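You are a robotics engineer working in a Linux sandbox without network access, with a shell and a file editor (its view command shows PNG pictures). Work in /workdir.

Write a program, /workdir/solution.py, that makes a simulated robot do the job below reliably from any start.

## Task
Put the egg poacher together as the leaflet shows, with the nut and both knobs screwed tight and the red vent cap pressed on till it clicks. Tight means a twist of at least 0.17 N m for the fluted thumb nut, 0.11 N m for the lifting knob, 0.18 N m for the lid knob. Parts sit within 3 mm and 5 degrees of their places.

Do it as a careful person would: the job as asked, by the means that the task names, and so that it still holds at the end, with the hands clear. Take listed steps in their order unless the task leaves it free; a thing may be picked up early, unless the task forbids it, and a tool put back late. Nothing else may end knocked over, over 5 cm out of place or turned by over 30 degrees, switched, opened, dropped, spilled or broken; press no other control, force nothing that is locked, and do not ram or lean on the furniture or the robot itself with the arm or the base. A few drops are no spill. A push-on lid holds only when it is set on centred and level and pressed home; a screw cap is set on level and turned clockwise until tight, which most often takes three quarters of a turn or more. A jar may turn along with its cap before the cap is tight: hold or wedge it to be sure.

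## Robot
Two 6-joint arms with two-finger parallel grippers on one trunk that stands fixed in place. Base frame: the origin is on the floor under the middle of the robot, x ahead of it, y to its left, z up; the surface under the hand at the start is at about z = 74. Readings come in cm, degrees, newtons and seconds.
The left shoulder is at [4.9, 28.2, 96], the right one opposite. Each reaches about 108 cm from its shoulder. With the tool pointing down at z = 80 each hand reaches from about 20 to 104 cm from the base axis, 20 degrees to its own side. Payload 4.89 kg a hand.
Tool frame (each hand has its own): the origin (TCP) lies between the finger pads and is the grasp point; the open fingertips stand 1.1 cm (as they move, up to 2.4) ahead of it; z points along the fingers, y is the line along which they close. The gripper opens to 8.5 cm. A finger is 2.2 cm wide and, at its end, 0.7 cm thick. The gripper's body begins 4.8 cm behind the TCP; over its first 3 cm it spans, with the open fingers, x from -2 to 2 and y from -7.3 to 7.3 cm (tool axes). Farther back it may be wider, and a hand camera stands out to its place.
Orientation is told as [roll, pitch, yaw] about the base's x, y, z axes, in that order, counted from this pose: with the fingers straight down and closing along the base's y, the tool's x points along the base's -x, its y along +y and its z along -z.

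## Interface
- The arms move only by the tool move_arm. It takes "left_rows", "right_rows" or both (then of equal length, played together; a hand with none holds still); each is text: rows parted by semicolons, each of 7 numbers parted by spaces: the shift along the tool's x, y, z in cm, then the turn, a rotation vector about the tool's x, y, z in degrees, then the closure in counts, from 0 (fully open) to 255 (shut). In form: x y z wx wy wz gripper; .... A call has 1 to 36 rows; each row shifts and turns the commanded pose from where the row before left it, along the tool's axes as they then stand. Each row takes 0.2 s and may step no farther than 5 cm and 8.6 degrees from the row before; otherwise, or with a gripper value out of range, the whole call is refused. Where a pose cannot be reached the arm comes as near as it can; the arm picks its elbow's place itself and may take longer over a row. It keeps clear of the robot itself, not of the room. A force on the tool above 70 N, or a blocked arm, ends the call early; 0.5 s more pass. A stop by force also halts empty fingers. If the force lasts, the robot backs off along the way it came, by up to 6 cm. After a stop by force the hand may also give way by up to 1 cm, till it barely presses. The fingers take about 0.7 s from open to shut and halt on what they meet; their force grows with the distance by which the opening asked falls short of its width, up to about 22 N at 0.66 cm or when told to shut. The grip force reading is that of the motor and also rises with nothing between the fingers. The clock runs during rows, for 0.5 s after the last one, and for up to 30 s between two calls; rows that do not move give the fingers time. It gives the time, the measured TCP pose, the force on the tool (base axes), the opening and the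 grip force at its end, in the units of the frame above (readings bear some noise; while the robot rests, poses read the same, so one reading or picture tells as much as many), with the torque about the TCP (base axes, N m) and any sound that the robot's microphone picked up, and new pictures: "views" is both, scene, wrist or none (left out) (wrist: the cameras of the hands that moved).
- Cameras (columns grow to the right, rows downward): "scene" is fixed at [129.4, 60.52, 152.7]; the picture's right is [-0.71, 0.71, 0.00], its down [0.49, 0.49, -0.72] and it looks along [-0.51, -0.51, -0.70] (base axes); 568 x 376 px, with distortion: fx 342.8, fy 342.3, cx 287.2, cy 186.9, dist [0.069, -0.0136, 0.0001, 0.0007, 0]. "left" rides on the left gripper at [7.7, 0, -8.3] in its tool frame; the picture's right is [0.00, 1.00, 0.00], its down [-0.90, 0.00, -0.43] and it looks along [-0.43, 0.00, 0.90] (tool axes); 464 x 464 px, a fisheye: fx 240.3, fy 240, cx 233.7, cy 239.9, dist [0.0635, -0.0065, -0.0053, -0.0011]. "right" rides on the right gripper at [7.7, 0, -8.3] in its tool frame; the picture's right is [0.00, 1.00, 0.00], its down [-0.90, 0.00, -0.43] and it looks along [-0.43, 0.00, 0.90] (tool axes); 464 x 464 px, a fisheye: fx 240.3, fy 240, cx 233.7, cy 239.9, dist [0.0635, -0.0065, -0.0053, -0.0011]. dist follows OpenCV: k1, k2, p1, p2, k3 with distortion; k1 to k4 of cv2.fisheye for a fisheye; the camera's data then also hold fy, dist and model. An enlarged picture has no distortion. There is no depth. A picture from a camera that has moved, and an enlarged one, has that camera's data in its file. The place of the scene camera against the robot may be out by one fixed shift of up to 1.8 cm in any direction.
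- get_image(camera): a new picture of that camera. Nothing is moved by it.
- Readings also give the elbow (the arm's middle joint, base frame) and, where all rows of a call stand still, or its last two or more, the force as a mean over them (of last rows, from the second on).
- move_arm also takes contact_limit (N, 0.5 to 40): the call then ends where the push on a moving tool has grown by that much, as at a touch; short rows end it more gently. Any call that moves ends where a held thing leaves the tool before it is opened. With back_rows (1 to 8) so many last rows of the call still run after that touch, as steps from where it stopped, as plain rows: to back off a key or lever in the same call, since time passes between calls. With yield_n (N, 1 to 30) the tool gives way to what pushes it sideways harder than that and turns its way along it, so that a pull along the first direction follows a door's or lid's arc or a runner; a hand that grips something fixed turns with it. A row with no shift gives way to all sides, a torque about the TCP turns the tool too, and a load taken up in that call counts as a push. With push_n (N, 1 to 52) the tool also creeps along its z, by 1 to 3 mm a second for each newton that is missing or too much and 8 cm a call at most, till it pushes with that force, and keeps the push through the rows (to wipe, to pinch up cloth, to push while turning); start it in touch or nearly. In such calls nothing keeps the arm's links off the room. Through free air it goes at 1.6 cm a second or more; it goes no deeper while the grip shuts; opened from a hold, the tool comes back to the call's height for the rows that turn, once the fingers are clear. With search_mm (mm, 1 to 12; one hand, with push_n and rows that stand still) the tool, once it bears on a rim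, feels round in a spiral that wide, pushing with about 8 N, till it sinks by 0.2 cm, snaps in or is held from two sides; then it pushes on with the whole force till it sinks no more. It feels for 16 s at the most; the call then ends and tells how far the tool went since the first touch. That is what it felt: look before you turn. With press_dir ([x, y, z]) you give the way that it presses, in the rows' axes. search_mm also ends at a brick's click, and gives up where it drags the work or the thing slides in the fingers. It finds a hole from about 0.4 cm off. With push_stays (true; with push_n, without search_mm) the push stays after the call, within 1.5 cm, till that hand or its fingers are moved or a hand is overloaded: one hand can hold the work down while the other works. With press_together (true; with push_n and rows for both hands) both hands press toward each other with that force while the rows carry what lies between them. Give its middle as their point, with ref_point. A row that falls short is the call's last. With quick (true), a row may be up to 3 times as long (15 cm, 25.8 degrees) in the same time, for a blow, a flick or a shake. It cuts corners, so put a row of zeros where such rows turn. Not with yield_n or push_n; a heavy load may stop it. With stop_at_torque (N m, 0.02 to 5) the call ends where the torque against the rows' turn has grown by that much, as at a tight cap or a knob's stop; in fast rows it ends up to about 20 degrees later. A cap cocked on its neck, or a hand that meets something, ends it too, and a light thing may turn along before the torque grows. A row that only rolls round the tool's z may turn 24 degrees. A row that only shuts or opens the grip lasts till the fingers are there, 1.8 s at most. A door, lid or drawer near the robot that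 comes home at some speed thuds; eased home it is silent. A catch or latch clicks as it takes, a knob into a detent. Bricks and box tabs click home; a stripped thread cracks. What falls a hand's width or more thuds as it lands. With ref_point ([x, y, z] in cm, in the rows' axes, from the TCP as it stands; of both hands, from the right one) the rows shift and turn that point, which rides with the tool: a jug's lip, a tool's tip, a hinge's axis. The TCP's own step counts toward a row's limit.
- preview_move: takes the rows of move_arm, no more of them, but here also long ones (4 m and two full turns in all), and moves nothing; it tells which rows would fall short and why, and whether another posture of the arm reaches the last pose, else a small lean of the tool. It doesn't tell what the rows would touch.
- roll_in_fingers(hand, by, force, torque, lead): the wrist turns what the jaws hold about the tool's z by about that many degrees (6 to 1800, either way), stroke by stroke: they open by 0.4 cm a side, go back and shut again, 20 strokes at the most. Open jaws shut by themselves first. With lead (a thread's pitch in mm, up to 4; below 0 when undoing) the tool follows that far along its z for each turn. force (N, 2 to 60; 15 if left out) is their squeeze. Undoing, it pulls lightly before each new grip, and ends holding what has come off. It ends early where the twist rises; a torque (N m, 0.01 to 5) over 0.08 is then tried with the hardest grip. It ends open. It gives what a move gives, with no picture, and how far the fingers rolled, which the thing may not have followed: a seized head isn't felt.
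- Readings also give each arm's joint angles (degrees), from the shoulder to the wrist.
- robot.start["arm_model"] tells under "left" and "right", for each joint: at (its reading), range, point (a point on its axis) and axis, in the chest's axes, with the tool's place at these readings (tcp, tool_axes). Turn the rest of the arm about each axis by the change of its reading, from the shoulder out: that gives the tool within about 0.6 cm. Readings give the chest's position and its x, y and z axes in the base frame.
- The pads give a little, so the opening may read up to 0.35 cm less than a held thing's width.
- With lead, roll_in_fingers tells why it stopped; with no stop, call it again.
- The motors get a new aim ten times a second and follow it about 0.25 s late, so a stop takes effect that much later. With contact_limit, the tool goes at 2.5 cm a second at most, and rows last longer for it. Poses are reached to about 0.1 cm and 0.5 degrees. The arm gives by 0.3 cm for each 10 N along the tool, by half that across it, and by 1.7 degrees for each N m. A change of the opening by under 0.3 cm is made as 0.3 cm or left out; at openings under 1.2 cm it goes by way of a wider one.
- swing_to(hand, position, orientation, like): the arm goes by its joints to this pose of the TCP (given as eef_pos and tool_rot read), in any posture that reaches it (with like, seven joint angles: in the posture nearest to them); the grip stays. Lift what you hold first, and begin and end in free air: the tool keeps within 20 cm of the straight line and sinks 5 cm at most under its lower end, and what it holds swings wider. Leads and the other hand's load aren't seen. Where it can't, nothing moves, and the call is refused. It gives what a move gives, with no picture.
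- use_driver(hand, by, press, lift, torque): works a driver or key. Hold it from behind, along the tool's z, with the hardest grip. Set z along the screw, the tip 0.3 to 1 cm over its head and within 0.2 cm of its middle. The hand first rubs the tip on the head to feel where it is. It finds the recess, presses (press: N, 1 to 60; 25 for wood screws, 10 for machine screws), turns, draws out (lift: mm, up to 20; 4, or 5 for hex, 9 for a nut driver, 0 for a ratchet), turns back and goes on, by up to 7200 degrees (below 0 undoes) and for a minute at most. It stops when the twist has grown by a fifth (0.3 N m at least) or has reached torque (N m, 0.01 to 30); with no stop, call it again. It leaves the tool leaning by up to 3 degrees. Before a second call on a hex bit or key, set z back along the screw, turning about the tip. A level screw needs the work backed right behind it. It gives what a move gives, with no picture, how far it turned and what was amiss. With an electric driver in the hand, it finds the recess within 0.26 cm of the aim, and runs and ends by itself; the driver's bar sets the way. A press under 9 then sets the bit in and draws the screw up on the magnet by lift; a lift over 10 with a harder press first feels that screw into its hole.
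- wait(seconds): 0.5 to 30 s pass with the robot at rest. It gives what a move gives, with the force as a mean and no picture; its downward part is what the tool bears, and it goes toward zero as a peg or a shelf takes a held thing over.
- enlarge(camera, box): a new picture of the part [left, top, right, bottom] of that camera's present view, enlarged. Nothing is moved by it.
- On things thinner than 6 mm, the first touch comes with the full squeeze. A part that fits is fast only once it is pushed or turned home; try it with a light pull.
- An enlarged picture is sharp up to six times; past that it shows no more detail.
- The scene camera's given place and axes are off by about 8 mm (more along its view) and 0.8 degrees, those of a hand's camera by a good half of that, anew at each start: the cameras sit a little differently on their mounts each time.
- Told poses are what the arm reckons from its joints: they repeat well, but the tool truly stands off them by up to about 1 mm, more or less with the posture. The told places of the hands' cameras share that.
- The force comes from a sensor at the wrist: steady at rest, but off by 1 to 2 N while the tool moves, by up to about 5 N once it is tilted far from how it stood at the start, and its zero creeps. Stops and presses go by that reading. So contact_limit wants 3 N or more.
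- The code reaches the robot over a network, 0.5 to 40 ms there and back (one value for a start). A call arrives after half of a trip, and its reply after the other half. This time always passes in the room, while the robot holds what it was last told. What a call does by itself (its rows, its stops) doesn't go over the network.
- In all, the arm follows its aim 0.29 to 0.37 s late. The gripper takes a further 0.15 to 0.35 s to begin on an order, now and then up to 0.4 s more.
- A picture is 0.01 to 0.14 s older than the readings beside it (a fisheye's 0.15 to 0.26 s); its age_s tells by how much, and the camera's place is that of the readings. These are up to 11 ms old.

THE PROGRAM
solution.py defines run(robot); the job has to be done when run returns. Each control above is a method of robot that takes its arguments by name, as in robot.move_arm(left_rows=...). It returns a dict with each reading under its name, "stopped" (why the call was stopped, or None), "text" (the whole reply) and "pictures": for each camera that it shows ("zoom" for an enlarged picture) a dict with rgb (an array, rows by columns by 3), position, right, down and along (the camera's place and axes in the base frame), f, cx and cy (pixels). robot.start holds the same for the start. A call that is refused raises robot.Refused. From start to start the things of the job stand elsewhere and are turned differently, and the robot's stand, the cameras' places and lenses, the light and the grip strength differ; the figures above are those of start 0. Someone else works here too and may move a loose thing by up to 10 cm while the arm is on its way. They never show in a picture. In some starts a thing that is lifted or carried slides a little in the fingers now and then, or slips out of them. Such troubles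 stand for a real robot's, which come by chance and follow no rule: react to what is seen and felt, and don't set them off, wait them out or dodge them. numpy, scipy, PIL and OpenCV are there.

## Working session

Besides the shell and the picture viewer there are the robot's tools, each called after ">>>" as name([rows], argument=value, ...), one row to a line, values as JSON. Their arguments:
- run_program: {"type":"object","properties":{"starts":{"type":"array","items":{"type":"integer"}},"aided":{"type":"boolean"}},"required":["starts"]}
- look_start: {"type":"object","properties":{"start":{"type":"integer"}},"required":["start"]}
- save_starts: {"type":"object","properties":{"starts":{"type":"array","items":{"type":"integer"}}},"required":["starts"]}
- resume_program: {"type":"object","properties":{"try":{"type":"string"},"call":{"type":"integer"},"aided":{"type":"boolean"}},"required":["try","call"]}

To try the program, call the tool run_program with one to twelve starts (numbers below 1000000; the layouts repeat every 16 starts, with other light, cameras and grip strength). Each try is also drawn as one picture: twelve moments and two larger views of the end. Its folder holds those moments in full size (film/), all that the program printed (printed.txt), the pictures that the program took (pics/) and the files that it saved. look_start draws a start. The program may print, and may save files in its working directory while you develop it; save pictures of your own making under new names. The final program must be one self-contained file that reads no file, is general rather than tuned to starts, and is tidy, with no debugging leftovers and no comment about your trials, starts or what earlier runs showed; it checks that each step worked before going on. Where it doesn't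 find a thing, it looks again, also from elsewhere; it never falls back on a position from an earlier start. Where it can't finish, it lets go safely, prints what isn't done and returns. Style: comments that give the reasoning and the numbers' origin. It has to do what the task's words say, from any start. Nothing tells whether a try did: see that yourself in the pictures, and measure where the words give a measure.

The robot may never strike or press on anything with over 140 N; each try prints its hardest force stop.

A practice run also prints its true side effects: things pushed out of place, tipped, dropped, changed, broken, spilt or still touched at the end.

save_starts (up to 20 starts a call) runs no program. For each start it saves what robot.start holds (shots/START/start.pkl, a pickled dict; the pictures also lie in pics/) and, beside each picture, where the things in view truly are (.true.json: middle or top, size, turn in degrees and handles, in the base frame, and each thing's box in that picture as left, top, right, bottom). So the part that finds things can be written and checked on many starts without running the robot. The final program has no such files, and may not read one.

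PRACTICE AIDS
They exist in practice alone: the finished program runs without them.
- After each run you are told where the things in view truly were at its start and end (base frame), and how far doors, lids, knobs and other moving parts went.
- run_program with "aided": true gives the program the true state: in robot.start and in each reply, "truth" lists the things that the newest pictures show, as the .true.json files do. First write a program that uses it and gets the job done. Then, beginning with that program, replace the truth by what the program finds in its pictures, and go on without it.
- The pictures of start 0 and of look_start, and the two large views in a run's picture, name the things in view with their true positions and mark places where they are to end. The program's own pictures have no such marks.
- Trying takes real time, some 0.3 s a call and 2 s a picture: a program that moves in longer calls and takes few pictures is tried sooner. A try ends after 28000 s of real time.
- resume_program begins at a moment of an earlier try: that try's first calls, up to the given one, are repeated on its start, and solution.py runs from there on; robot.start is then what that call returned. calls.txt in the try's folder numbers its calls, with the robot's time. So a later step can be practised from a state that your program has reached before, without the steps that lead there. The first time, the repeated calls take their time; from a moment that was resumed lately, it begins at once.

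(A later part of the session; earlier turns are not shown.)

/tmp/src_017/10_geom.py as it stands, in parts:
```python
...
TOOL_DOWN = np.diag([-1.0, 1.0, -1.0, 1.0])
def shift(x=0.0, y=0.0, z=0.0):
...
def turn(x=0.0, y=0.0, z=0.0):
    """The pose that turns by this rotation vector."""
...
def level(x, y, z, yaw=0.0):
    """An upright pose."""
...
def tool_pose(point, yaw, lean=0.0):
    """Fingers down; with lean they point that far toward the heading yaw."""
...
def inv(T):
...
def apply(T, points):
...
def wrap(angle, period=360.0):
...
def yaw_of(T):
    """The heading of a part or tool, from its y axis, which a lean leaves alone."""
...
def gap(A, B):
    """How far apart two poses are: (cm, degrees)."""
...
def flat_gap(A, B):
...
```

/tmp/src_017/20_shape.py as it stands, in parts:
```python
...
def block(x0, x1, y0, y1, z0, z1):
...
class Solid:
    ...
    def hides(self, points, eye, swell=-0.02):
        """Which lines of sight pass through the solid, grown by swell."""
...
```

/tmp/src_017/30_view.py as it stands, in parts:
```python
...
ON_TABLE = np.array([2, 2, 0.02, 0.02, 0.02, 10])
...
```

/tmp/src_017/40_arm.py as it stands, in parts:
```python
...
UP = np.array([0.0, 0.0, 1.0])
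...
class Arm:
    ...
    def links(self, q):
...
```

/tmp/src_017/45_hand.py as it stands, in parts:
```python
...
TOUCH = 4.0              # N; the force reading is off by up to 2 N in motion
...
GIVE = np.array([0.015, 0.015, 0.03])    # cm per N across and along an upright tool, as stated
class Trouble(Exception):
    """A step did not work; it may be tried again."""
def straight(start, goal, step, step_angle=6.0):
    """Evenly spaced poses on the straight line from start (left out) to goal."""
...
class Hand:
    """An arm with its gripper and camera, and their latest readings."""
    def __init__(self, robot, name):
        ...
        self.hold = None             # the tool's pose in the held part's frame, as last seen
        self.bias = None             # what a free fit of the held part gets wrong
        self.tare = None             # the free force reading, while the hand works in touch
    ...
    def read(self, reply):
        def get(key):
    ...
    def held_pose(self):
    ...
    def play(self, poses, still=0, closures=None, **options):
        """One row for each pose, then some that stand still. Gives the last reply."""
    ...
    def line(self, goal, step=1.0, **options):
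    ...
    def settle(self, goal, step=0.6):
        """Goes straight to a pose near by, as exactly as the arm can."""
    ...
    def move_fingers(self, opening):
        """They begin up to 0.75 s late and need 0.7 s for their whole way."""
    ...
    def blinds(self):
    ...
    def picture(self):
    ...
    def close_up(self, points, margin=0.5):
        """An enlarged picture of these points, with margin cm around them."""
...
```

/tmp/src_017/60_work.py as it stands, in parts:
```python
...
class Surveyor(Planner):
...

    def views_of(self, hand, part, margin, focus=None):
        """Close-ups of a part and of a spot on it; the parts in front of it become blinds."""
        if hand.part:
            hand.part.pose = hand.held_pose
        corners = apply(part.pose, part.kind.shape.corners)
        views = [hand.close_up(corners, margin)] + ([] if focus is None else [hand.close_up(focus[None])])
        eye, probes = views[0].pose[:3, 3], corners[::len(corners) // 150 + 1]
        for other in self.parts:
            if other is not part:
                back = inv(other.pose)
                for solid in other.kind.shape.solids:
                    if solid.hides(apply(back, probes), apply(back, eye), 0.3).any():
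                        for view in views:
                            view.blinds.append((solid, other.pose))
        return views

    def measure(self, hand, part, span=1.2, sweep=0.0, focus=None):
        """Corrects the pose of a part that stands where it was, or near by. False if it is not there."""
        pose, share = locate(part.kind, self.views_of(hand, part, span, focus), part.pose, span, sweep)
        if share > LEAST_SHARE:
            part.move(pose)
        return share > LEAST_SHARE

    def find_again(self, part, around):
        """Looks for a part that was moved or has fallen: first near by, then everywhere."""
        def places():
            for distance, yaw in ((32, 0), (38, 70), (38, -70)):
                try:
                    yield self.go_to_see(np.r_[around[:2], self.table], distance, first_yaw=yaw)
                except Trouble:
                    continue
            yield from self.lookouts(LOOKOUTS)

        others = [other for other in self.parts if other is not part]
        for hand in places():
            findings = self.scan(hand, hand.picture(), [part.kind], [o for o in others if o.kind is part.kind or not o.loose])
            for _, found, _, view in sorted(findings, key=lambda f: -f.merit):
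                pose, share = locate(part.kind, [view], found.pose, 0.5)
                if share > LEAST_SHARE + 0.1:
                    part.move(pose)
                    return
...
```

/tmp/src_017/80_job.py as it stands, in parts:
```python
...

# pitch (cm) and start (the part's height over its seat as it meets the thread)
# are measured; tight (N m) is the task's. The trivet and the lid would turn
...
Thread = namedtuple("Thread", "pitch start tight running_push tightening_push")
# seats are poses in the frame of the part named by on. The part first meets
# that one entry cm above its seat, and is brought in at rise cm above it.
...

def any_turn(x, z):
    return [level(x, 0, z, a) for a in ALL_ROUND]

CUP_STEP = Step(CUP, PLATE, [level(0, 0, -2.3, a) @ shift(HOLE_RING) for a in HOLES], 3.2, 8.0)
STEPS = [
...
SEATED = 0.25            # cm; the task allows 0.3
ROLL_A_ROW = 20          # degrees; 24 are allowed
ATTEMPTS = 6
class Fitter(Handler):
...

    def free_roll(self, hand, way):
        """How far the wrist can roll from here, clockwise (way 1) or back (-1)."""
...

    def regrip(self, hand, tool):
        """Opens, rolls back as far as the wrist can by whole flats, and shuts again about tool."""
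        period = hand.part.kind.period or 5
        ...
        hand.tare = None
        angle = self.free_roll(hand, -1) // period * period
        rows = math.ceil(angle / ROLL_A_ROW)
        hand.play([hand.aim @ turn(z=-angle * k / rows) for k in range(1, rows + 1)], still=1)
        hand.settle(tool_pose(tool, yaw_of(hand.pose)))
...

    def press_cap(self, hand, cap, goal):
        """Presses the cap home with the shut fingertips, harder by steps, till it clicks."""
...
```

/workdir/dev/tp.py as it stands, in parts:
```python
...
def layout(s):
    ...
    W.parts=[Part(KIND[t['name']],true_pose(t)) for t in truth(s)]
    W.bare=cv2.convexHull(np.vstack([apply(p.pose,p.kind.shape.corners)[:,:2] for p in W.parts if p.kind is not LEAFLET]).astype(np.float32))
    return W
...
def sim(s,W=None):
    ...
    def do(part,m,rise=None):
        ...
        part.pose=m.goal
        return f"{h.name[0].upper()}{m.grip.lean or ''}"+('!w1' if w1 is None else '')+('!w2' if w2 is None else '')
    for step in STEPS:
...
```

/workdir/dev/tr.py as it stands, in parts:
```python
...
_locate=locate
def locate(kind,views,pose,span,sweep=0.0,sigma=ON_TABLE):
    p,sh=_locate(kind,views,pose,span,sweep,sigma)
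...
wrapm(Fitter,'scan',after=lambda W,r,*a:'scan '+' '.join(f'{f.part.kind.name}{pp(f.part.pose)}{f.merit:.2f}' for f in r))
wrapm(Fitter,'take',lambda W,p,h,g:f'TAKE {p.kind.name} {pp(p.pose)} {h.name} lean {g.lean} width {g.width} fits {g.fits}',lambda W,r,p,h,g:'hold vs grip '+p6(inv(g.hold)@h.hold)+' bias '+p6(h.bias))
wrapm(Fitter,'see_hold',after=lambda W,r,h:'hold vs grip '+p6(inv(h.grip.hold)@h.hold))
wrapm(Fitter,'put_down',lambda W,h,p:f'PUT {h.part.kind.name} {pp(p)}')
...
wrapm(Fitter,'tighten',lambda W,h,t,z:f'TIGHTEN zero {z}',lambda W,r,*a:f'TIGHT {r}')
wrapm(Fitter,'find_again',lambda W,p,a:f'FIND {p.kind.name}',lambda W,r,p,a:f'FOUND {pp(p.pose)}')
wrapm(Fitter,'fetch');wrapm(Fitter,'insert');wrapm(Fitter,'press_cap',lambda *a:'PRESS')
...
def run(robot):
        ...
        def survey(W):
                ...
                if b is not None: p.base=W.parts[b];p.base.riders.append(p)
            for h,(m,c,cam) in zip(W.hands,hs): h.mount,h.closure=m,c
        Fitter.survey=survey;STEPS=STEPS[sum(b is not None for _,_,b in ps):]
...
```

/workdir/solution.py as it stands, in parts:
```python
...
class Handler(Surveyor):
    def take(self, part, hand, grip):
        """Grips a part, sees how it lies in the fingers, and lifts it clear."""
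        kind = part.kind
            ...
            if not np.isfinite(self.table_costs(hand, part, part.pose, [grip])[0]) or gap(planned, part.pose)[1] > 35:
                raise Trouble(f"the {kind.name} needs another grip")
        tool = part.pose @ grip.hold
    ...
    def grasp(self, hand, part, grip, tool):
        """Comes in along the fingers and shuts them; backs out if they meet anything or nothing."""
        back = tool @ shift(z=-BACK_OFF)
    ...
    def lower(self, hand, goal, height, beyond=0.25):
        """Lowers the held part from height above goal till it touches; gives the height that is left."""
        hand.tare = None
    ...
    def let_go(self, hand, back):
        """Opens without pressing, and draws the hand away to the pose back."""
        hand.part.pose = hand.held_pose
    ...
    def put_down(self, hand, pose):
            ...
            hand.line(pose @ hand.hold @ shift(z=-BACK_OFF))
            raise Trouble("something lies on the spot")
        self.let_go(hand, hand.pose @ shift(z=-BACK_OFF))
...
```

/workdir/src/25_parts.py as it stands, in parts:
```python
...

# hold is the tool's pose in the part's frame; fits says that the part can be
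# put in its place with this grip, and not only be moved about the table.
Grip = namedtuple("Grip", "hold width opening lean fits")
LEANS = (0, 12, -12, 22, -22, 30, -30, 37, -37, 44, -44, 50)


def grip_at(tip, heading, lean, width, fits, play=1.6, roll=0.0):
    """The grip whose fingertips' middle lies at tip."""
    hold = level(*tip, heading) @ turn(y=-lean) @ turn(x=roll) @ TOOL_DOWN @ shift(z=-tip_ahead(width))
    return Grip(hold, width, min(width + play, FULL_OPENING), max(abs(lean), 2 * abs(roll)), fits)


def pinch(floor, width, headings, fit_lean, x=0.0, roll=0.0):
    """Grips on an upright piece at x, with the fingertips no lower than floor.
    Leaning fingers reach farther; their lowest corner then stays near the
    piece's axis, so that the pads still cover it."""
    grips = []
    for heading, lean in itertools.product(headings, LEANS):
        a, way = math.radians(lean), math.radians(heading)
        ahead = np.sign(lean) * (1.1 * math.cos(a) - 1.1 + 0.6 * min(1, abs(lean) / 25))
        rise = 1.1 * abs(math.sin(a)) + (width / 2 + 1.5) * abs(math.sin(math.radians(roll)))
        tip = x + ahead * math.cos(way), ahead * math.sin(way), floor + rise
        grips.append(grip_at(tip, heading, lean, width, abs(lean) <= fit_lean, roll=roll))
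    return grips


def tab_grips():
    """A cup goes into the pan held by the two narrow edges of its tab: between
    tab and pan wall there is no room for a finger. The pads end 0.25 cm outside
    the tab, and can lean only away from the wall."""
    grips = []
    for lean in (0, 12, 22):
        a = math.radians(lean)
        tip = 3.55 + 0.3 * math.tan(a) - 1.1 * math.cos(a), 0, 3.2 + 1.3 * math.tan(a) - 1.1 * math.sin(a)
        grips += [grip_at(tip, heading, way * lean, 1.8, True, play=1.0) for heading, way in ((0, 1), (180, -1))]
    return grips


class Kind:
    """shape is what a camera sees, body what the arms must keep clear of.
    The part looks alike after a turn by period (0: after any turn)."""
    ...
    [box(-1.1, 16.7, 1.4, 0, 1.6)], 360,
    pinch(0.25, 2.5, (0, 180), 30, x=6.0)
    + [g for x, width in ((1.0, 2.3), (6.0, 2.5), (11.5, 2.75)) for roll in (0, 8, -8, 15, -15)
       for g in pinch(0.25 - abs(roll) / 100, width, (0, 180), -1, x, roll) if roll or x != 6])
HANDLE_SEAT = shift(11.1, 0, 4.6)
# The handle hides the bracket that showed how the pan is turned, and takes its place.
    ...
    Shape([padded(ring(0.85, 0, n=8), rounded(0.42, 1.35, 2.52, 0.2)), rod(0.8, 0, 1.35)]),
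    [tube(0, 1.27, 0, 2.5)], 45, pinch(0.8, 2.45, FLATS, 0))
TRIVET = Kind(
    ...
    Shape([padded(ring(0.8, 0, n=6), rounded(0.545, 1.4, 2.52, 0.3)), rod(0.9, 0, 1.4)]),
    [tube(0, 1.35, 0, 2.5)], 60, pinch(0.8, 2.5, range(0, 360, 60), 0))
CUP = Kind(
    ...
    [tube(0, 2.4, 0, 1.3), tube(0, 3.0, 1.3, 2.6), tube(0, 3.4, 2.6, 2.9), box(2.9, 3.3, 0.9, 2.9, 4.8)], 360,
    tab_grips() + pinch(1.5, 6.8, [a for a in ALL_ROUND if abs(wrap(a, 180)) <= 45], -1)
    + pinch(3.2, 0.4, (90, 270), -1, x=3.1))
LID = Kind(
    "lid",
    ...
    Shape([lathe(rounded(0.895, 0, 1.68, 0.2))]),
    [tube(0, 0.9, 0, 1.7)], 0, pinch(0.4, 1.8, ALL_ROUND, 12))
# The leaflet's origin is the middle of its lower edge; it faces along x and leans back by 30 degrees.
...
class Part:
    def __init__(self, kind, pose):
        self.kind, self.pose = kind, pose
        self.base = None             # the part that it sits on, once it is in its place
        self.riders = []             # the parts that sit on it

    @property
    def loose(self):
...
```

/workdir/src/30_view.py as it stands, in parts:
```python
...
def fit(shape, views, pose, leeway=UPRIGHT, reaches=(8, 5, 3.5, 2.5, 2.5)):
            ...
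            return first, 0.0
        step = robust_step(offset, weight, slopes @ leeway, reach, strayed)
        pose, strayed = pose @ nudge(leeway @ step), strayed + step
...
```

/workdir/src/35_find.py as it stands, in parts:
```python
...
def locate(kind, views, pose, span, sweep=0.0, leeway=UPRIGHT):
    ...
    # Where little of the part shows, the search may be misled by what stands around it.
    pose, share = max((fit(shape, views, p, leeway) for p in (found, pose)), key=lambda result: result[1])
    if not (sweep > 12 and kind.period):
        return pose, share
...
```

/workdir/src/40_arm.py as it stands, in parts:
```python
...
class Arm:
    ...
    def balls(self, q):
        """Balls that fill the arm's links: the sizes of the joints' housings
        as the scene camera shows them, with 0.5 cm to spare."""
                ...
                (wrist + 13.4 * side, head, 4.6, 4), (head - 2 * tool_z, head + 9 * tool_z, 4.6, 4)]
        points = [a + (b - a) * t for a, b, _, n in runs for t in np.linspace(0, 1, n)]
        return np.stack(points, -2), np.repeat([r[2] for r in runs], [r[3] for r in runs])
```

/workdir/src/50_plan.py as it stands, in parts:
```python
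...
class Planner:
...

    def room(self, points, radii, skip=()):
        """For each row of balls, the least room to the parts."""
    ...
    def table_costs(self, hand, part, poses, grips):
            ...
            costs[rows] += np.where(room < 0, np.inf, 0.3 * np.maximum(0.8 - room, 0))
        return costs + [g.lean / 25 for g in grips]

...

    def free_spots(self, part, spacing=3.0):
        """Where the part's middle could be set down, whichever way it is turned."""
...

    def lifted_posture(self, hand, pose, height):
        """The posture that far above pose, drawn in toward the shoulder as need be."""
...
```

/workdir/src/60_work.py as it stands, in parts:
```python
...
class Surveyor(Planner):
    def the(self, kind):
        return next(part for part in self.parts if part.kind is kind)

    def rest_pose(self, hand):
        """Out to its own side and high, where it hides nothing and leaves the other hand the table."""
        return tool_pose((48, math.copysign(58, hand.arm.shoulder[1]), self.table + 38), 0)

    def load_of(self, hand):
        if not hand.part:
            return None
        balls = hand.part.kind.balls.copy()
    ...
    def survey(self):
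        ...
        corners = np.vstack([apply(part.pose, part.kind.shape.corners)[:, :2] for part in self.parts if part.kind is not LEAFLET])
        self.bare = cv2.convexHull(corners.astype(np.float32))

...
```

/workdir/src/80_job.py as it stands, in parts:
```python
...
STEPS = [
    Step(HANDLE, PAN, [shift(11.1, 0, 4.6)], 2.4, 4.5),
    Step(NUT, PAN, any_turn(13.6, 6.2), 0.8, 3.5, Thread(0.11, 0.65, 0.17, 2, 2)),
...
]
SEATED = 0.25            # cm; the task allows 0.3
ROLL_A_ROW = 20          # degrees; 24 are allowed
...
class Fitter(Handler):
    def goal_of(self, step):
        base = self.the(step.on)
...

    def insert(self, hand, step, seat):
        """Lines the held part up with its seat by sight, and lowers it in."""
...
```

```bash
cd /workdir && python3 - <<'EOF'
def sub(p,a,b,new):
    s=open(p).read();i=s.index(a);j=s.index(b,i) if b else len(s)
    open(p,'w').write(s[:i]+new+s[j:])
def rep(p,a,b):
    s=open(p).read();assert s.count(a)==1,(p,a,s.count(a));open(p,'w').write(s.replace(a,b))
P='src/25_parts.py'
sub(P,"# hold is the tool's pose","class Kind:",'''# hold is the tool's pose in the part's frame; fits says that the part can be
# put in its place with this grip, and not only be moved about the table.
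Grip = namedtuple("Grip", "hold width opening cost fits")
LEANS = (0, 6, -6, 12, -12, 17, -17, 22, -22, 27, -27, 32, -32, 37, -37, 44, -44, 50)
ROLLS = (0, 8, -8, 15, -15)


def grip_at(tip, heading, lean, width, fits, play=1.6, roll=0.0, cost=0.0):
    """The grip whose fingertips' middle lies at tip. Upright fingers are liked best."""
    hold = level(*tip, heading) @ turn(y=-lean) @ turn(x=roll) @ TOOL_DOWN @ shift(z=-tip_ahead(width))
    return Grip(hold, width, min(width + play, FULL_OPENING), cost + abs(lean) / 25 + abs(roll) / 12, fits)


def pinch(floor, width, headings, fit_lean=-1, x=0.0, rolls=(0,), **more):
    """Grips on an upright piece at x, with the fingertips no lower than floor.
    Leaning fingers reach farther; their lowest corner then stays near the
    piece's axis, so that the pads still cover it."""
    grips = []
    for heading, lean, roll in itertools.product(headings, LEANS, rolls):
        a, way = math.radians(lean), math.radians(heading)
        ahead = np.sign(lean) * (1.1 * math.cos(a) - 1.1 + 0.6 * min(1, abs(lean) / 25))
        rise = 1.1 * abs(math.sin(a)) + width / 2 * abs(math.sin(math.radians(roll)))
        tip = x + ahead * math.cos(way), ahead * math.sin(way), floor + rise
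        grips.append(grip_at(tip, heading, lean, width, abs(lean) <= fit_lean and not roll, roll=roll, **more))
    return grips


def tab_grips():
    """A cup goes into the pan held by the two narrow edges of its tab: between
    tab and pan wall there is no room for a finger. The pads end 0.15 cm outside
    the tab, and can lean only away from the wall. With the camera on the outer
    side the fingers hide most of the cup."""
    grips = []
    for lean in (0, 12, 22):
        a = math.radians(lean)
        tip = 3.45 + 0.3 * math.tan(a) - 1.1 * math.cos(a), 0, 3.2 + 1.3 * math.tan(a) - 1.1 * math.sin(a)
        grips += [grip_at(tip, 0, lean, 1.8, True, 0.8), grip_at(tip, 180, -lean, 1.8, True, 0.8, cost=0.7)]
    return grips


''')
sub(P,"    pinch(0.25, 2.5, (0, 180), 30, x=6.0)","HANDLE_SEAT",'''    # It is fitted with the camera toward its inner end, where it sees the holes and the pins.
    [grip for x, width in ((1.0, 2.25), (5.0, 2.45), (7.5, 2.55), (10.0, 2.65), (13.0, 2.75)) for heading in (0, 180)
     for grip in pinch(0.3, width, [heading], 27 if heading == 0 and 4 < x < 11 else -1, x, ROLLS, cost=abs(x - 6.5) / 10)])
''')
rep(P,"45, pinch(0.8, 2.45, FLATS, 0))","45, pinch(0.8, 2.45, FLATS, 0, rolls=ROLLS))")
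rep(P,"pinch(0.8, 2.5, range(0, 360, 60), 0))","pinch(0.8, 2.5, range(0, 360, 60), 0, rolls=ROLLS))")
sub(P,"    tab_grips() + pinch(1.5","LID = Kind",'''    tab_grips() + pinch(1.5, 6.8, [a for a in ALL_ROUND if abs(wrap(a, 180)) <= 45])
    + pinch(3.2, 0.4, (90, 270), x=3.1, cost=0.5) + pinch(3.1, 1.8, (0, 180), x=3.1, rolls=ROLLS, cost=0.5))
''')
rep(P,"0, pinch(0.4, 1.8, ALL_ROUND, 12))","0, pinch(0.4, 1.8, ALL_ROUND, 12) + pinch(0.75, 1.8, range(0, 360, 10), rolls=ROLLS, play=1.2, cost=0.5))")
rep(P,'''        self.kind, self.pose = kind, pose
        self.base''','''        self.kind, self.pose = kind, pose
        self.look = kind             # what it is fitted with in pictures
        self.base''')

P='src/40_arm.py'
sub(P,'        """Balls that fill the arm',"        points = [a + (b","""        \"\"\"Balls that fill the links of this UR5e arm, with 0.4 cm to spare.\"\"\"
        left, bend, wrist, head, _, tool_z = self.links(q)
        side = self.inward * left
        runs = [(self.shoulder + 10 * side, self.shoulder + 15.8 * side, 6.4, 2),
                (self.shoulder + 13.8 * side, bend + 13.8 * side, 5.4, 18), (bend + 2.7 * side, bend + 14.7 * side, 5.9, 5),
                (bend + side, wrist + side, 4.4, 12), (wrist - 1.5 * side, wrist + 13.4 * side, 4.5, 5),
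                (wrist + 13.4 * side, head, 4.5, 4), (head - 2 * tool_z, head + 9 * tool_z, 4.5, 4)]
""")

P='src/30_view.py'
rep(P,'''        step = robust_step(offset, weight, slopes @ leeway, reach, strayed)''','''        # The shape's own errors do not average out: a picture is worth some 40 points.
        step = robust_step(offset, weight * min(1, 40 * len(views) / len(offset)), slopes @ leeway, reach, strayed)''')
P='src/35_find.py'
rep(P,'''    pose, share = max((fit(shape, views, p, leeway) for p in (found, pose)), key=lambda result: result[1])
''','''    searched, kept = fit(shape, views, found, leeway), fit(shape, views, pose, leeway)
    pose, share = searched if searched[1] > kept[1] + 0.03 else kept
''')

P='src/50_plan.py'
rep(P,"return costs + [g.lean / 25 for g in grips]","return costs + [g.cost for g in grips]")
rep(P,'''    def room(self, points''','''    def the(self, kind):
        return next(part for part in self.parts if part.kind is kind)

    def supposing(self, parts):
        """A planner for a table with these parts on it."""
        other = copy.copy(self)
        other.parts = parts
        return other

    def room(self, points''')
sub(P,"    def free_spots(","    def lifted_posture",'''    def ease(self, part):
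        """The cost of the best grip on a part where it lies."""
        return min(self.table_costs(hand, part, part.pose, part.kind.grips).min() for hand in self.hands)

    def free_places(self, part, pose):
        """Spots for the part on known table top; for each the poses in twelve turns, and their room."""
        low, cell = self.bare.min(0) - 12, 0.5

        def cells(points):
            return np.rint((points[..., :2] - low) / cell).astype(np.int32)

        ground = np.zeros(cells(self.bare.max(0) + 12)[::-1], np.uint8)
        cv2.fillConvexPoly(ground, cells(self.bare), 1)
        inside = cv2.distanceTransform(ground, cv2.DIST_L2, 5) * cell
        ground[:] = 1
        taken = [apply(other.pose, other.kind.shape.corners) for other in self.parts if other is not part]
        # The handle will stand out over the table and shut in what lies below it.
        taken.append(apply(self.the(PAN).pose @ HANDLE_SEAT, block(-2, 19, -4, 4, 0, 0)))
        for corners in taken:
            cv2.fillConvexPoly(ground, cv2.convexHull(cells(corners)), 0)
        apart = cv2.distanceTransform(ground, cv2.DIST_L2, 5) * cell
        spots = np.argwhere(inside[::6, ::6] > 2)[:, ::-1] * 6 * cell + low
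        turns = np.array([level(0, 0, 0, yaw_of(pose) + a) @ shift(*-part.kind.shape.middle[:2]) for a in range(0, 360, 30)])
        balls = part.kind.balls
        col, row = np.moveaxis(cells(place_balls(turns, balls)[None, ..., :2] + spots[:, None, None]), -1, 0)
        rooms = np.where(inside[row, col].min(2) > 0, (apart[row, col] - balls[:, 3]).min(2), 0)
        return [(spot, shift(*spot, self.table) @ turns, room) for spot, room in zip(spots, rooms) if room.max() > 1.5]

    def set_downs(self, part, pose, places):
        """For each place in turn, the ways to move the part there from pose, the best first."""
        takes = []
        for hand in self.hands:
            costs = self.table_costs(hand, part, pose, part.kind.grips)
            takes += [(costs[k], hand, part.kind.grips[k]) for k in np.argsort(costs)[:4] if np.isfinite(costs[k])]
        turned = np.minimum(np.arange(12), 12 - np.arange(12)) / 20
        for _, poses, rooms in places if takes else []:
            free, moves = rooms > 1.5, []
            for cost, hand, grip in takes:
                costs = cost + turned[free] + self.table_costs(hand, part, poses[free], [grip] * free.sum())
                moves += [Move(c, hand, grip, p) for c, p in zip(costs + np.maximum(4 - rooms[free], 0) / 3, poses[free]) if c < np.inf]
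            yield sorted(moves, key=lambda move: move.cost)

    def fitters(self, part, goal):
        """The hands that could put the part in its place at all."""
        grips = sorted((g for g in part.kind.grips if g.fits), key=lambda g: g.cost)
        return [hand for hand in self.hands if any(self.goal_costs(hand, part, g, goal).min() < np.inf for g in grips)]

    def detour(self, part, pose, goal, depth=2):
        """The first move of a way that sets the part down and takes it anew:
        from far off it is fetched with leaning fingers, or passed between hands."""
        hands = self.fitters(part, goal)
        here = apply(pose, part.kind.shape.middle)[:2]

        def dislike(place):
            spot, _, rooms = place
            stretch = {hand: math.dist(spot, hand.arm.shoulder[:2]) for hand in self.hands}
            # Upright fingers reach 90 cm from a shoulder; 80 leaves the elbow high.
            return (math.dist(spot, here) + 4 * max(min(stretch[hand] for hand in hands) - 80, 0)
                    + (len(hands) == 1) * max(max(stretch.values()) - 85, 0) + 5 * max(4 - rooms.max(), 0))

        if not hands:
            return None
        found, halfway = [], []
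        for moves in self.set_downs(part, pose, sorted(self.free_places(part, pose), key=dislike)[:60]):
            halfway += moves[:1]
            for move in moves[:5]:
                then = self.direct(part, move.goal, goal, hands)
                if then:
                    found.append(move._replace(cost=move.cost + then.cost))
                    break
            if len(found) >= 5:
                break
        if not found and depth > 1:
            for move in sorted(halfway, key=lambda move: move.cost)[:6]:
                then = self.detour(part, move.goal, goal, depth - 1)
                if then:
                    return move._replace(cost=move.cost + then.cost + 2)
        return min(found, key=lambda move: move.cost, default=None)

''')
P='src/60_work.py'
rep(P,'''    def the(self, kind):
        return next(part for part in self.parts if part.kind is kind)

''','')
rep(P,"self.bare = cv2.convexHull(corners.astype(np.float32))","self.bare = corners[ConvexHull(corners).vertices]")
rep('dev/tp.py',"W.bare=cv2.convexHull(np.vstack([apply(p.pose,p.kind.shape.corners)[:,:2] for p in W.parts if p.kind is not LEAFLET]).astype(np.float32))","W.bare=cv2.convexHull(np.vstack([apply(p.pose,p.kind.shape.corners)[:,:2] for p in W.parts if p.kind is not LEAFLET]).astype(np.float32)).reshape(-1,2)")
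rep('dev/tp.py',"{m.grip.lean or ''}","{round(m.grip.cost,1) or ''}")
P='src/80_job.py'
sub(P,"    def goal_of(","    def insert(",'''    def place_of(self, kind):
        """Where a part sits in the finished poacher."""
        step = STEP_OF.get(kind)
        return self.place_of(step.on) @ step.seats[0] if step else self.the(PAN).pose

    def goal_of(self, step):
        poses = self.place_of(step.on) @ np.array(step.seats)
        free = [p for p in poses if not any(r.kind is step.kind and flat_gap(r.pose, p) < 2 for r in self.the(step.on).riders)]
        return Goal(np.array(free), step.rise, step.thread is not None)

    def shut_in(self, kind):
        """The loose parts that this one, in its place, would touch or make hard to grip."""
        later = self.supposing([p for p in self.parts if p.kind is not kind] + [Part(kind, self.place_of(kind))])
        for part in self.parts:
            if part.loose and part.kind is not kind:
                apart = later.the(kind).distance(apply(part.pose, part.kind.shape.corners)).min()
                if apart < 1.5 or (apart < 15 and later.ease(part) > max(2.5, self.ease(part) + 0.3)):
                    yield part

    def aside(self, part):
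        return self.detour(part, part.pose, self.goal_of(STEP_OF[part.kind]))

    def next_move(self, step):
        """The part to move next for this step, the move, and whether it ends in the part's place."""
        for part in self.shut_in(step.kind) if step.kind in (HANDLE, LID) else []:
            if move := self.aside(part):
                return part, move, False
        goal = self.goal_of(step)
        parts = [part for part in self.parts if part.kind is step.kind and part.loose]
        moves = [(part, move, True) for part in parts if (move := self.direct(part, part.pose, goal))]
        moves = moves or [(part, move, False) for part in parts if (move := self.aside(part))]
        if moves:
            return min(moves, key=lambda option: option[1].cost)
        for other in sorted(self.parts, key=lambda other: flat_gap(other.pose, parts[0].pose)):
            if other.loose and other is not parts[0] and flat_gap(other.pose, parts[0].pose) < 30:
                without = self.supposing([part for part in self.parts if part is not other])
                if without.ease(parts[0]) < np.inf and (move := self.aside(other)):
                    return other, move, False
        raise Trouble(f"no way was found to bring the {step.kind.name} in")

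    def fetch(self, step):
        """Takes a part for this step with a grip that fits; gives the hand and the seat."""
        for _ in range(8):
            part, move, final = self.next_move(step)
            self.take(part, move.hand, move.grip)
            if final:
                return move.hand, inv(self.place_of(step.on)) @ move.goal
            self.put_down(move.hand, move.goal)
        raise Trouble(f"the {step.kind.name} could not be brought within reach")

''')
rep(P,"SEATED = 0.25 ","STEP_OF = {step.kind: step for step in STEPS}\nSEATED = 0.25 ")
rep(P,"Step(HANDLE, PAN, [shift(11.1, 0, 4.6)]","Step(HANDLE, PAN, [HANDLE_SEAT]")
EOF
cd dev; (python3 tp.py 0 1 2 3 4 5 6 7 > /tmp/a.txt 2>&1 &  python3 tp.py 8 9 10 11 12 13 14 15 > /tmp/b.txt 2>&1; wait); cat /tmp/a.txt /tmp/b.txt
```

```text
0 handle:L1.2 liftin:L1.3>L cup:L0.7 cup:L0.9>L lid:R0.2 vent c:L0.2 9s
1 handle:[cup]L>L0.1 8s
2 handle:L0.1 trivet:L0.5 cup:L0.7 cup:L>R0.5 cup:L1.8(6.2)>R lid:[vent c]R1.2>R vent c:R0.2 17s
3 handle:L0.6 cup:L0.7 cup:R0.7 cup:L0.5>L vent c:L0.2 8s
4 handle:[cup]L>L0.1 cup:L0.7 vent c:R0.2 11s
5 handle:[cup]L>L0.1 nut:L0.5>L cup:L0.7 cup:L0.5>L vent c:L0.2 18s
6 handle:L0.1 cup:L0.5 cup:L0.7 vent c:R1.5>R 7s
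7 handle:L0.1>L0.1 liftin:L2.1>L cup:L0.7 cup:L0.7>L0.7 cup:L2.3(7.4)>L0.5 lid:R0.7 vent c:L0.9>L0.2 19s
8 handle:L0.1 cup:L0.7 10s
9 handle:[cup]L>L1.8>L0.1 liftin:L0.2>L cup:L0.5 cup:L0.7 lid:[vent c]L2.4(7.3)>R0.5 vent c:L0.2 16s
10 handle:L0.1 cup:L1.4>L finger:R1.1>R vent c:L1.3>L 14s
11 handle:R0.6 cup:L0.7 cup:R0.7 10s
12 handle:L0.1 nut:L1.3>R cup:L0.7 vent c:R0.5 6s
13 handle:[cup]L>L0.1 cup:L0.7 22s
14 handle:L0.1 13s
15 handle:R1.8>L0.1 nut:L0.2>L cup:L0.2>L0.5 cup:L1.3>L0.7 vent c:L0.5 12s
```

```bash
cd /workdir && cat > dev/ed.py <<'EOF'
import os
os.chdir('/workdir')
def sub(p,a,b,new):
    s=open(p).read();i=s.index(a);j=s.index(b,i) if b else len(s)
    open(p,'w').write(s[:i]+new+s[j:])
def rep(p,a,b):
    s=open(p).read();assert s.count(a)==1,(p,a,s.count(a));open(p,'w').write(s.replace(a,b))
EOF
cat > src/70_fit.py <<'EOF'
# ----------------------------------------------------------------------------
# Handling: taking a part, seeing how it lies in the fingers, setting it down
# ----------------------------------------------------------------------------

def in_fingers(hold):
    """How a held part can stray: it slides along the pads and swings about the
    line through them; across them it can only seem to move."""
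    x, y, z = hold[:3, :3].T
    swing = np.r_[np.cross(apply(hold, (0, 0, 1)), y) * math.radians(1), y]
    return np.array([np.r_[0.15 * x, 0, 0, 0], np.r_[0.15 * z, 0, 0, 0], 1.5 * swing,
                     np.r_[0.03 * y, 0, 0, 0], np.r_[0, 0, 0, 0.5 * z]]).T


class Handler(Surveyor):
    def take(self, part, hand, grip):
        """Grips a part, sees how it lies in the fingers, and lifts it clear."""
        kind, planned = part.kind, part.pose
        self.travel(hand, planned @ grip.hold @ shift(z=-BACK_OFF), grip.opening)
        self.measure(hand, part, sweep=180 if kind in (CUP, LID, NUT, LIFTING_KNOB) else 10)
        far, angle = gap(planned, part.pose)
        if angle > 35 or (far > 0.5 or angle > 4) and self.table_costs(hand, part, part.pose, [grip])[0] == np.inf:
            raise Trouble(f"the {kind.name} needs another grip")
        tool = part.pose @ grip.hold
        self.grasp(hand, part, grip, tool)
        # The fingers have centred the part, and turned it if it has flats.
        views = self.views_of(hand, part, 0.7)
        pose, share = locate(kind, views, part.pose, 0.5, 25 * (kind is PLATE))
        if share > LEAST_SHARE:
            part.pose = pose
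        hand.part, hand.grip, hand.hold, hand.origin = part, grip, inv(part.pose) @ hand.pose, part.pose
        hand.bias = inv(part.pose) @ fit(kind.shape, views, part.pose, in_fingers(hand.hold))[0]
        hand.line(tool @ shift(z=-BACK_OFF), 0.8)
        self.check_hold(hand)

    def grasp(self, hand, part, grip, tool):
        """Comes in along the fingers and shuts them; backs out if they meet anything or nothing."""
        hand.settle(tool @ shift(z=1 - BACK_OFF))
        if not hand.line(tool, 0.5, contact_limit=TOUCH + 2)["stopped"]:
            if gap(hand.pose, tool)[0] > 0.15:
                hand.settle(tool)
            hand.move_fingers(0)
            # The pads give, so the opening may read 0.35 cm short.
            if -0.45 < hand.opening - grip.width < 0.35:
                return
            hand.move_fingers(grip.opening)
        hand.line(tool @ shift(z=-BACK_OFF), 0.8)
        part.lost = True
        raise Trouble(f"the {part.kind.name} was not gripped")

    def check_hold(self, hand):
        if hand.part and hand.opening < 0.6 * hand.grip.width:
            part, hand.part, hand.tare = hand.part, None, None
            part.pose, part.lost = level(*hand.held_pose[:2, 3], self.table, yaw_of(part.pose)), True
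            raise Trouble(f"the {part.kind.name} has slipped out of the fingers")

    def see_hold(self, hand):
        """Sees how the held part lies now; gives by how much it has slid (cm).
        The same fit was made as it was taken, so the fit's own error cancels."""
        self.check_hold(hand)
        part, expected = hand.part, hand.held_pose
        views = self.views_of(hand, part, 1.0)
        pose, share = locate(part.kind, views, expected @ hand.bias, 1.0, 0, in_fingers(hand.hold))
        if share < LEAST_SHARE - 0.1:
            return np.inf
        pose = pose @ inv(hand.bias)
        hand.hold = inv(pose) @ hand.pose
        return np.linalg.norm(apply(pose, part.kind.shape.corners) - apply(expected, part.kind.shape.corners), axis=1).max()

    def lower(self, hand, goal, height, beyond=0.25):
        """Lowers the held part from height above goal till it touches; gives the height that is left."""
        hand.tare = None
        hand.settle(raised(goal @ hand.hold, height))
        self.check_hold(hand)
        hand.tare = hand.force
        hand.line(raised(hand.aim, -height - beyond), max(0.1, (height + beyond) / 35), contact_limit=TOUCH)
        self.check_hold(hand)
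        return hand.held_pose[2, 3] - goal[2, 3]

    def let_go(self, hand, back):
        """Opens without pressing, and draws the hand away to the pose back."""
        hand.part.pose = hand.held_pose
        if hand.tare is not None and hand.push > 3:
            hand.line(raised(hand.aim, -GIVE[2] * (1 - hand.push)))
        hand.move_fingers(hand.grip.opening)
        hand.part = hand.tare = None
        hand.line(back, 0.8, still=1)

    def put_down(self, hand, pose):
        """Sets the held part on the table at pose, by touch."""
        part = hand.part
        self.travel(hand, pose @ hand.hold @ shift(z=-BACK_OFF))
        self.see_hold(hand)
        if self.lower(hand, pose, 1.5, 0.4) > 1.3:
            hand.line(pose @ hand.hold @ shift(z=-BACK_OFF))
            raise Trouble("something lies on the spot")
        self.let_go(hand, hand.pose @ shift(z=-BACK_OFF))
        part.pose = level(*part.pose[:2, 3], self.table, yaw_of(part.pose))
        self.measure(hand, part, sweep=10)


EOF
python3 - <<'EOF'
exec(open('/workdir/dev/ed.py').read())
rep('src/25_parts.py','''        self.riders = []             # the parts that sit on it
''','''        self.riders = []             # the parts that sit on it
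        self.lost = False            # it has to be looked for
''')
rep('src/45_hand.py','''        self.bias = None ''','''        self.origin = None           # where that part was taken from
        self.bias = None ''')
P='src/60_work.py'
sub(P,"    def views_of(",None,'''    def views_of(self, hand, part, margin, focus=None):
        """Close-ups of a part and of a spot on it; the parts in front of it become blinds."""
        if hand.part:
            hand.part.pose = hand.held_pose
        corners = apply(part.pose, part.look.shape.corners)
        views = [hand.close_up(corners, margin)] + ([] if focus is None else [hand.close_up(focus[None])])
        eye, probes = views[0].pose[:3, 3], corners[::len(corners) // 150 + 1]
        for other in self.parts:
            if other is not part and (other.kind, part.look) != (HANDLE, HANDLED_PAN):
                back = inv(other.pose)
                for solid in other.kind.shape.solids:
                    if solid.hides(apply(back, probes), apply(back, eye), 0.3).any():
                        for view in views:
                            view.blinds.append((solid, other.pose))
        return views

    def measure(self, hand, part, span=1.2, sweep=0.0, focus=None):
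        """Corrects the pose of a part that stands where it was, or near by."""
        pose, share = locate(part.look, self.views_of(hand, part, span, focus), part.pose, span, sweep)
        if share < LEAST_SHARE:
            part.lost = True
            raise Trouble(f"the {part.kind.name} is not where it was")
        part.move(pose)

    def searching(self, point):
        """Brings a camera over point from several sides, then over the whole table."""
        for distance, yaw in ((32, 0), (38, 70), (38, -70)):
            try:
                yield self.go_to_see(point, distance, first_yaw=yaw)
            except Trouble:
                continue
        yield from self.lookouts(LOOKOUTS)

    def find_again(self, part):
        """Looks for a loose part that was moved or has fallen."""
        known = [other for other in self.parts if other is not part and (other.kind is part.kind or not other.loose)]
        for hand in self.searching(part.middle):
            for _, found, _, view in sorted(self.scan(hand, hand.picture(), [part.kind], known), key=lambda f: -f.merit):
                pose, share = locate(part.kind, [view], found.pose, 0.5)
                if share > LEAST_SHARE + 0.1:
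                    part.pose, part.lost = pose, False
                    return
        raise Trouble(f"the {part.kind.name} was not found again")

    def find_pan_again(self):
        """Looks for the pan by its edges, since what is in it changes its colours."""
        pan = self.the(PAN)
        for hand in self.searching(pan.middle):
            turned = [pan.pose @ turn(z=a) for a in range(-90, 91, 4)]
            pan.move(search(pan.look.shape, [hand.picture()], turned, 12, 0.5, 80))
            pose, share = locate(pan.look, self.views_of(hand, pan, 1.5), pan.pose, 1.5, 180)
            if share > LEAST_SHARE + 0.1:
                pan.move(pose)
                for part in self.parts:
                    part.lost &= part.loose
                return
        raise Trouble("the pan was not found again")


''')
P='src/80_job.py'
sub(P,"    def insert(","    def free_roll(",'''    def look_pose(self, hand, step, hover):
        """From where the hand sees the seat. The lid hides the whole pan below
        it, so it is held higher and to one side, with the camera over the pan."""
        if step.kind is not LID:
            return hover
        axis = level(*self.the(PAN).pose[:3, 3])
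        aside = shift(*(-10 * hover[:3, 0] * [1, 1, 0] + 8 * UP)) @ hover
        angles = np.arange(-180, 180, 30)
        poses = np.array([axis @ turn(z=a) @ inv(axis) @ aside for a in angles])
        return poses[np.argmin(self.pose_costs(hand, poses, hand.opening, [hand.part], self.load_of(hand)) + abs(angles) / 90)]

    def insert(self, hand, step, seat):
        """Lines the held part up with its seat by sight, and lowers it in. What
        catches on a rim is tried again, in the end a little to each side."""
        base = self.the(step.on)
        for x, y in ((0, 0), (0, 0), (0.12, 0), (-0.12, 0), (0, 0.12), (0, -0.12)):
            self.travel(hand, self.look_pose(hand, step, raised(base.pose @ seat @ hand.hold, step.rise)))
            if self.see_hold(hand) > MOST_SLIDE:
                raise Trouble(f"the {step.kind.name} has slid in the fingers")
            self.measure(hand, base, 1.0, 0, (base.pose @ seat)[:3, 3] + min(step.entry, 2.4) * UP)
            goal = shift(x, y) @ base.pose @ seat
            if step.kind is LID:
                self.travel(hand, raised(goal @ hand.hold, step.rise))
            left = self.lower(hand, goal, step.entry + 0.4)
            if left < step.slack:
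                return
            hand.line(raised(hand.pose, step.rise - left), 0.5)
        raise Trouble(f"the {step.kind.name} does not go in")

''')
sub(P,"    def press_cap(",None,'''    def square_up(self, hand, step):
        """Tightening may have turned the part under a knob along. The knob now
        lifts it a little and turns it back, which takes no twist."""
        base = self.the(step.on)
        hand.line(raised(hand.aim, GIVE[2] * hand.push), still=1)
        self.measure(hand, base, 0.6, 40)
        angle = wrap(yaw_of(base.pose) - yaw_of(self.place_of(step.on)), base.kind.period)
        if abs(angle) < 1.5:
            return
        if hand.opening > hand.grip.width + 0.4 or self.free_roll(hand, np.sign(angle)) < abs(angle) + 5:
            self.regrip(hand, hand.pose[:3, 3], -np.sign(angle))
        down = hand.aim
        hand.play(straight(down, raised(down, 0.25), 0.1) + straight(raised(down, 0.25), raised(down @ turn(z=angle), 0.25), 1, 2))
        hand.line(down @ turn(z=angle), 0.1, still=1)
        base.move(base.pose @ turn(z=-angle))

    def press_cap(self, hand, goal):
        """Presses the cap home with the shut fingertips, harder by steps, till it clicks."""
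        ahead = tip_ahead(0) + CAP.shape.corners[:, 2].max()
        tool = tool_pose(goal[:3, 3] + ahead * UP, yaw_of(hand.pose))
        hand.move_fingers(0)
        hand.settle(raised(tool, 1.6))
        hand.tare = hand.force
        hand.line(tool, 0.1, contact_limit=TOUCH)
        # Push fits take up to 45 N.
        for force in (12, 22, 32, 42, 50):
            if "click" in hand.heard:
                break
            hand.line(raised(hand.aim, GIVE[2] * (hand.push - force)), 0.1, still=2)
        left = hand.pose[2, 3] - tool[2, 3]
        hand.line(raised(hand.pose, 3), 0.4)
        hand.tare = None
        if "click" not in hand.heard or left > SEATED:
            raise Trouble("the vent cap did not click")

    def do_step(self, step):
        hand, seat = self.fetch(step)
        part, base = hand.part, self.the(step.on)
        hand.heard = ""
        self.insert(hand, step, seat)
        if step.thread:
            self.screw(hand, step, seat)
            if step.on is PAN:
                base.look = HANDLED_PAN
            else:
                self.square_up(hand, step)
        self.let_go(hand, raised(hand.pose, 5))
        part.pose, part.base = base.pose @ (seat if step.kind is CUP else step.seats[0]), base
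        base.riders.append(part)
        if step.kind is CAP:
            self.press_cap(hand, part.pose)
        self.inspect(part)

    def inspect(self, part):
        hand = self.go_to_see(part.middle, 20 + part.kind.shape.radius)
        base = part.base
        if part.kind is not LID:
            self.measure(hand, base, 1.0)
        expected = part.pose
        views = self.views_of(hand, part, 1.0)
        pose, share = locate(part.kind, views, part.pose, 0.8, 10)
        free = fit(part.kind.shape, views, pose, ANY_POSE)
        if part.kind is not HANDLE and share > LEAST_SHARE:
            part.pose = pose
        return inv(expected) @ pose, share, inv(expected) @ free[0], free[1]

    def put_right(self):
        """Sets down what a hand still holds, and looks for what was missed."""
        for hand in self.hands:
            self.check_hold(hand)
            if hand.part:
                self.put_down(hand, hand.origin)
        if any(part.lost and not part.loose for part in self.parts):
            self.find_pan_again()
        for part in self.parts:
            if part.lost:
                self.find_again(part)

    def assemble(self):
        self.survey()
        for step in STEPS:
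            for _ in range(ATTEMPTS):
                try:
                    self.put_right()
                    self.do_step(step)
                    break
                except Trouble as trouble:
                    print(trouble)
            else:
                raise Trouble(f"the {step.kind.name} could not be fitted")


def run(robot):
    hands = [Hand(robot, name) for name in ("left", "right")]
    fitter = Fitter(hands, 74.0)
    try:
        fitter.assemble()
    except Trouble as trouble:
        print("Not done:", trouble)
    for hand in hands:
        fitter.rest(hand)
''')
sub(P,"# seats are poses","def any_turn",'''# seats are poses in the frame of the part named by on. The part is brought in
# rise cm above its seat, can first touch entry cm above it, and is in once it
# touches less than slack cm above it: a tapered cup then drops the rest.
Step = namedtuple("Step", "kind on seats rise entry slack thread", defaults=[0.25, None])


''')
sub(P,"CUP_STEP = Step","STEP_OF = ",'''CUP_STEP = Step(CUP, PLATE, [level(0, 0, -2.3, a) @ shift(HOLE_RING) for a in HOLES], 8.0, 3.2, 0.6)
STEPS = [
    Step(HANDLE, PAN, [HANDLE_SEAT], 4.5, 2.4),
    Step(NUT, PAN, any_turn(13.6, 6.2), 3.5, 0.8, 1.0, Thread(0.11, 0.17, 2, 2)),
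    Step(TRIVET, PAN, [level(0, 0, 0.4, a) for a in (0, 120, 240)], 8.5, 6.7),
    Step(PLATE, TRIVET, [level(0, 0, 3.25, a) for a in (0, 90, 180, 270)], 5.5, 3.4),
    Step(LIFTING_KNOB, PLATE, any_turn(0, 1.85), 4.0, 0.8, 1.0, Thread(0.12, 0.11, 8, 18)),
    CUP_STEP, CUP_STEP, CUP_STEP, CUP_STEP,
    Step(LID, PAN, [level(0, 0, 6.3, VENT)], 4.0, 0.9),
    Step(GUARD, LID, any_turn(0, 4.82), 5.0, 2.1),
    Step(LID_KNOB, LID, any_turn(0, 6.02), 4.0, 0.9, 1.1, Thread(0.12, 0.18, 8, 14)),
    Step(CAP, LID, any_turn(6.0, 3.02), 4.0, 1.1, 1.25),
]
''')
sub(P,"# pitch (cm) and start","# seats are poses",'''# pitch (cm) is measured; tight (N m) is the task's. The trivet and the lid would
# turn along, so they are pressed down (N) while the thread runs and as it tightens.
Thread = namedtuple("Thread", "pitch tight running_push tightening_push")
''')
rep(P,"ROLL_A_ROW = 20 ","MOST_SLIDE = 0.45        # cm; a part that has slid farther is set down and taken anew\nROLL_A_ROW = 20 ")
rep(P,'''    def regrip(self, hand, tool):
        """Opens, rolls back as far''','''    def regrip(self, hand, tool, way=-1):
        """Opens, rolls back as far''')
rep(P,'''self.free_roll(hand, -1) // period * period
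        rows = math.ceil(angle / ROLL_A_ROW)
        hand.play([hand.aim @ turn(z=-angle * k / rows)''','''self.free_roll(hand, way) // period * period
        rows = math.ceil(angle / ROLL_A_ROW)
        hand.play([hand.aim @ turn(z=way * angle * k / rows)''')
T='dev/tr.py'
rep(T,"def locate(kind,views,pose,span,sweep=0.0,sigma=ON_TABLE):","def locate(kind,views,pose,span,sweep=0.0,sigma=UPRIGHT):")
rep(T,"{h.name} lean {g.lean} width","{h.name} cost {g.cost:.1f} width")
rep(T,"wrapm(Fitter,'see_hold',after=lambda W,r,h:'hold vs grip '","wrapm(Fitter,'inspect',after=lambda W,r,p:f'INSPECT {p.kind.name} {p6(r[0])} {r[1]:.2f} free {p6(r[2])} {r[3]:.2f}');wrapm(Fitter,'square_up',lambda W,h,s:'SQUARE');wrapm(Fitter,'find_pan_again',lambda W:'FIND PAN')\nwrapm(Fitter,'see_hold',after=lambda W,r,h:f'slid {r:.2f} hold vs grip '")
rep(T,"lambda W,p,a:f'FIND {p.kind.name}',lambda W,r,p,a:","lambda W,p:f'FIND {p.kind.name}',lambda W,r,p:")
rep(T,"            for h,(m,c,cam) in","            if W.the(NUT).base: W.the(PAN).look=HANDLED_PAN\n            W.bare=W.bare.reshape(-1,2)\n            for h,(m,c,cam) in")
EOF
echo 017_start30/state_334.pkl > dev/resume.txt; python3 build.py hook tr; head -5 runs/017_start30/calls.txt; sed -n 330,337p runs/017_start30/calls.txt | cut -c1-150; grep "^  #33[2-5]" runs/017_start30/log.txt | cut -c1-120
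```

```text
1 2.9 s move_arm
2 5.7 s move_arm
3 5.7 s get_image
4 5.8 s enlarge
5 6.5 s enlarge
330 682.3 s move_arm
331 684.6 s move_arm
332 687.3 s move_arm
333 687.4 s enlarge
334 687.5 s enlarge
335 693.1 s move_arm
  #332 t687.3 move_arm10  r p[66.76 -5.73 96.17] r[-0.1 0.2 30.8] F[0.3 0.1 -1.0] T[-0.02 0.01 0.0] op8.51 
  #333 t687.3 enlarge {'camera': 'right', 'box': [118, 79, 344, 305]}  
  #334 t687.3 enlarge {'camera': 'right', 'box': [189, 197, 267, 275]}  
  #335 t693.1 move_arm22  r p[47.86 -57.97 111.94] r[0.0 0.1 -0.3] F[0.7 0.1 -0.6] T[-0.01 0.06 0.01] op8.51 
```

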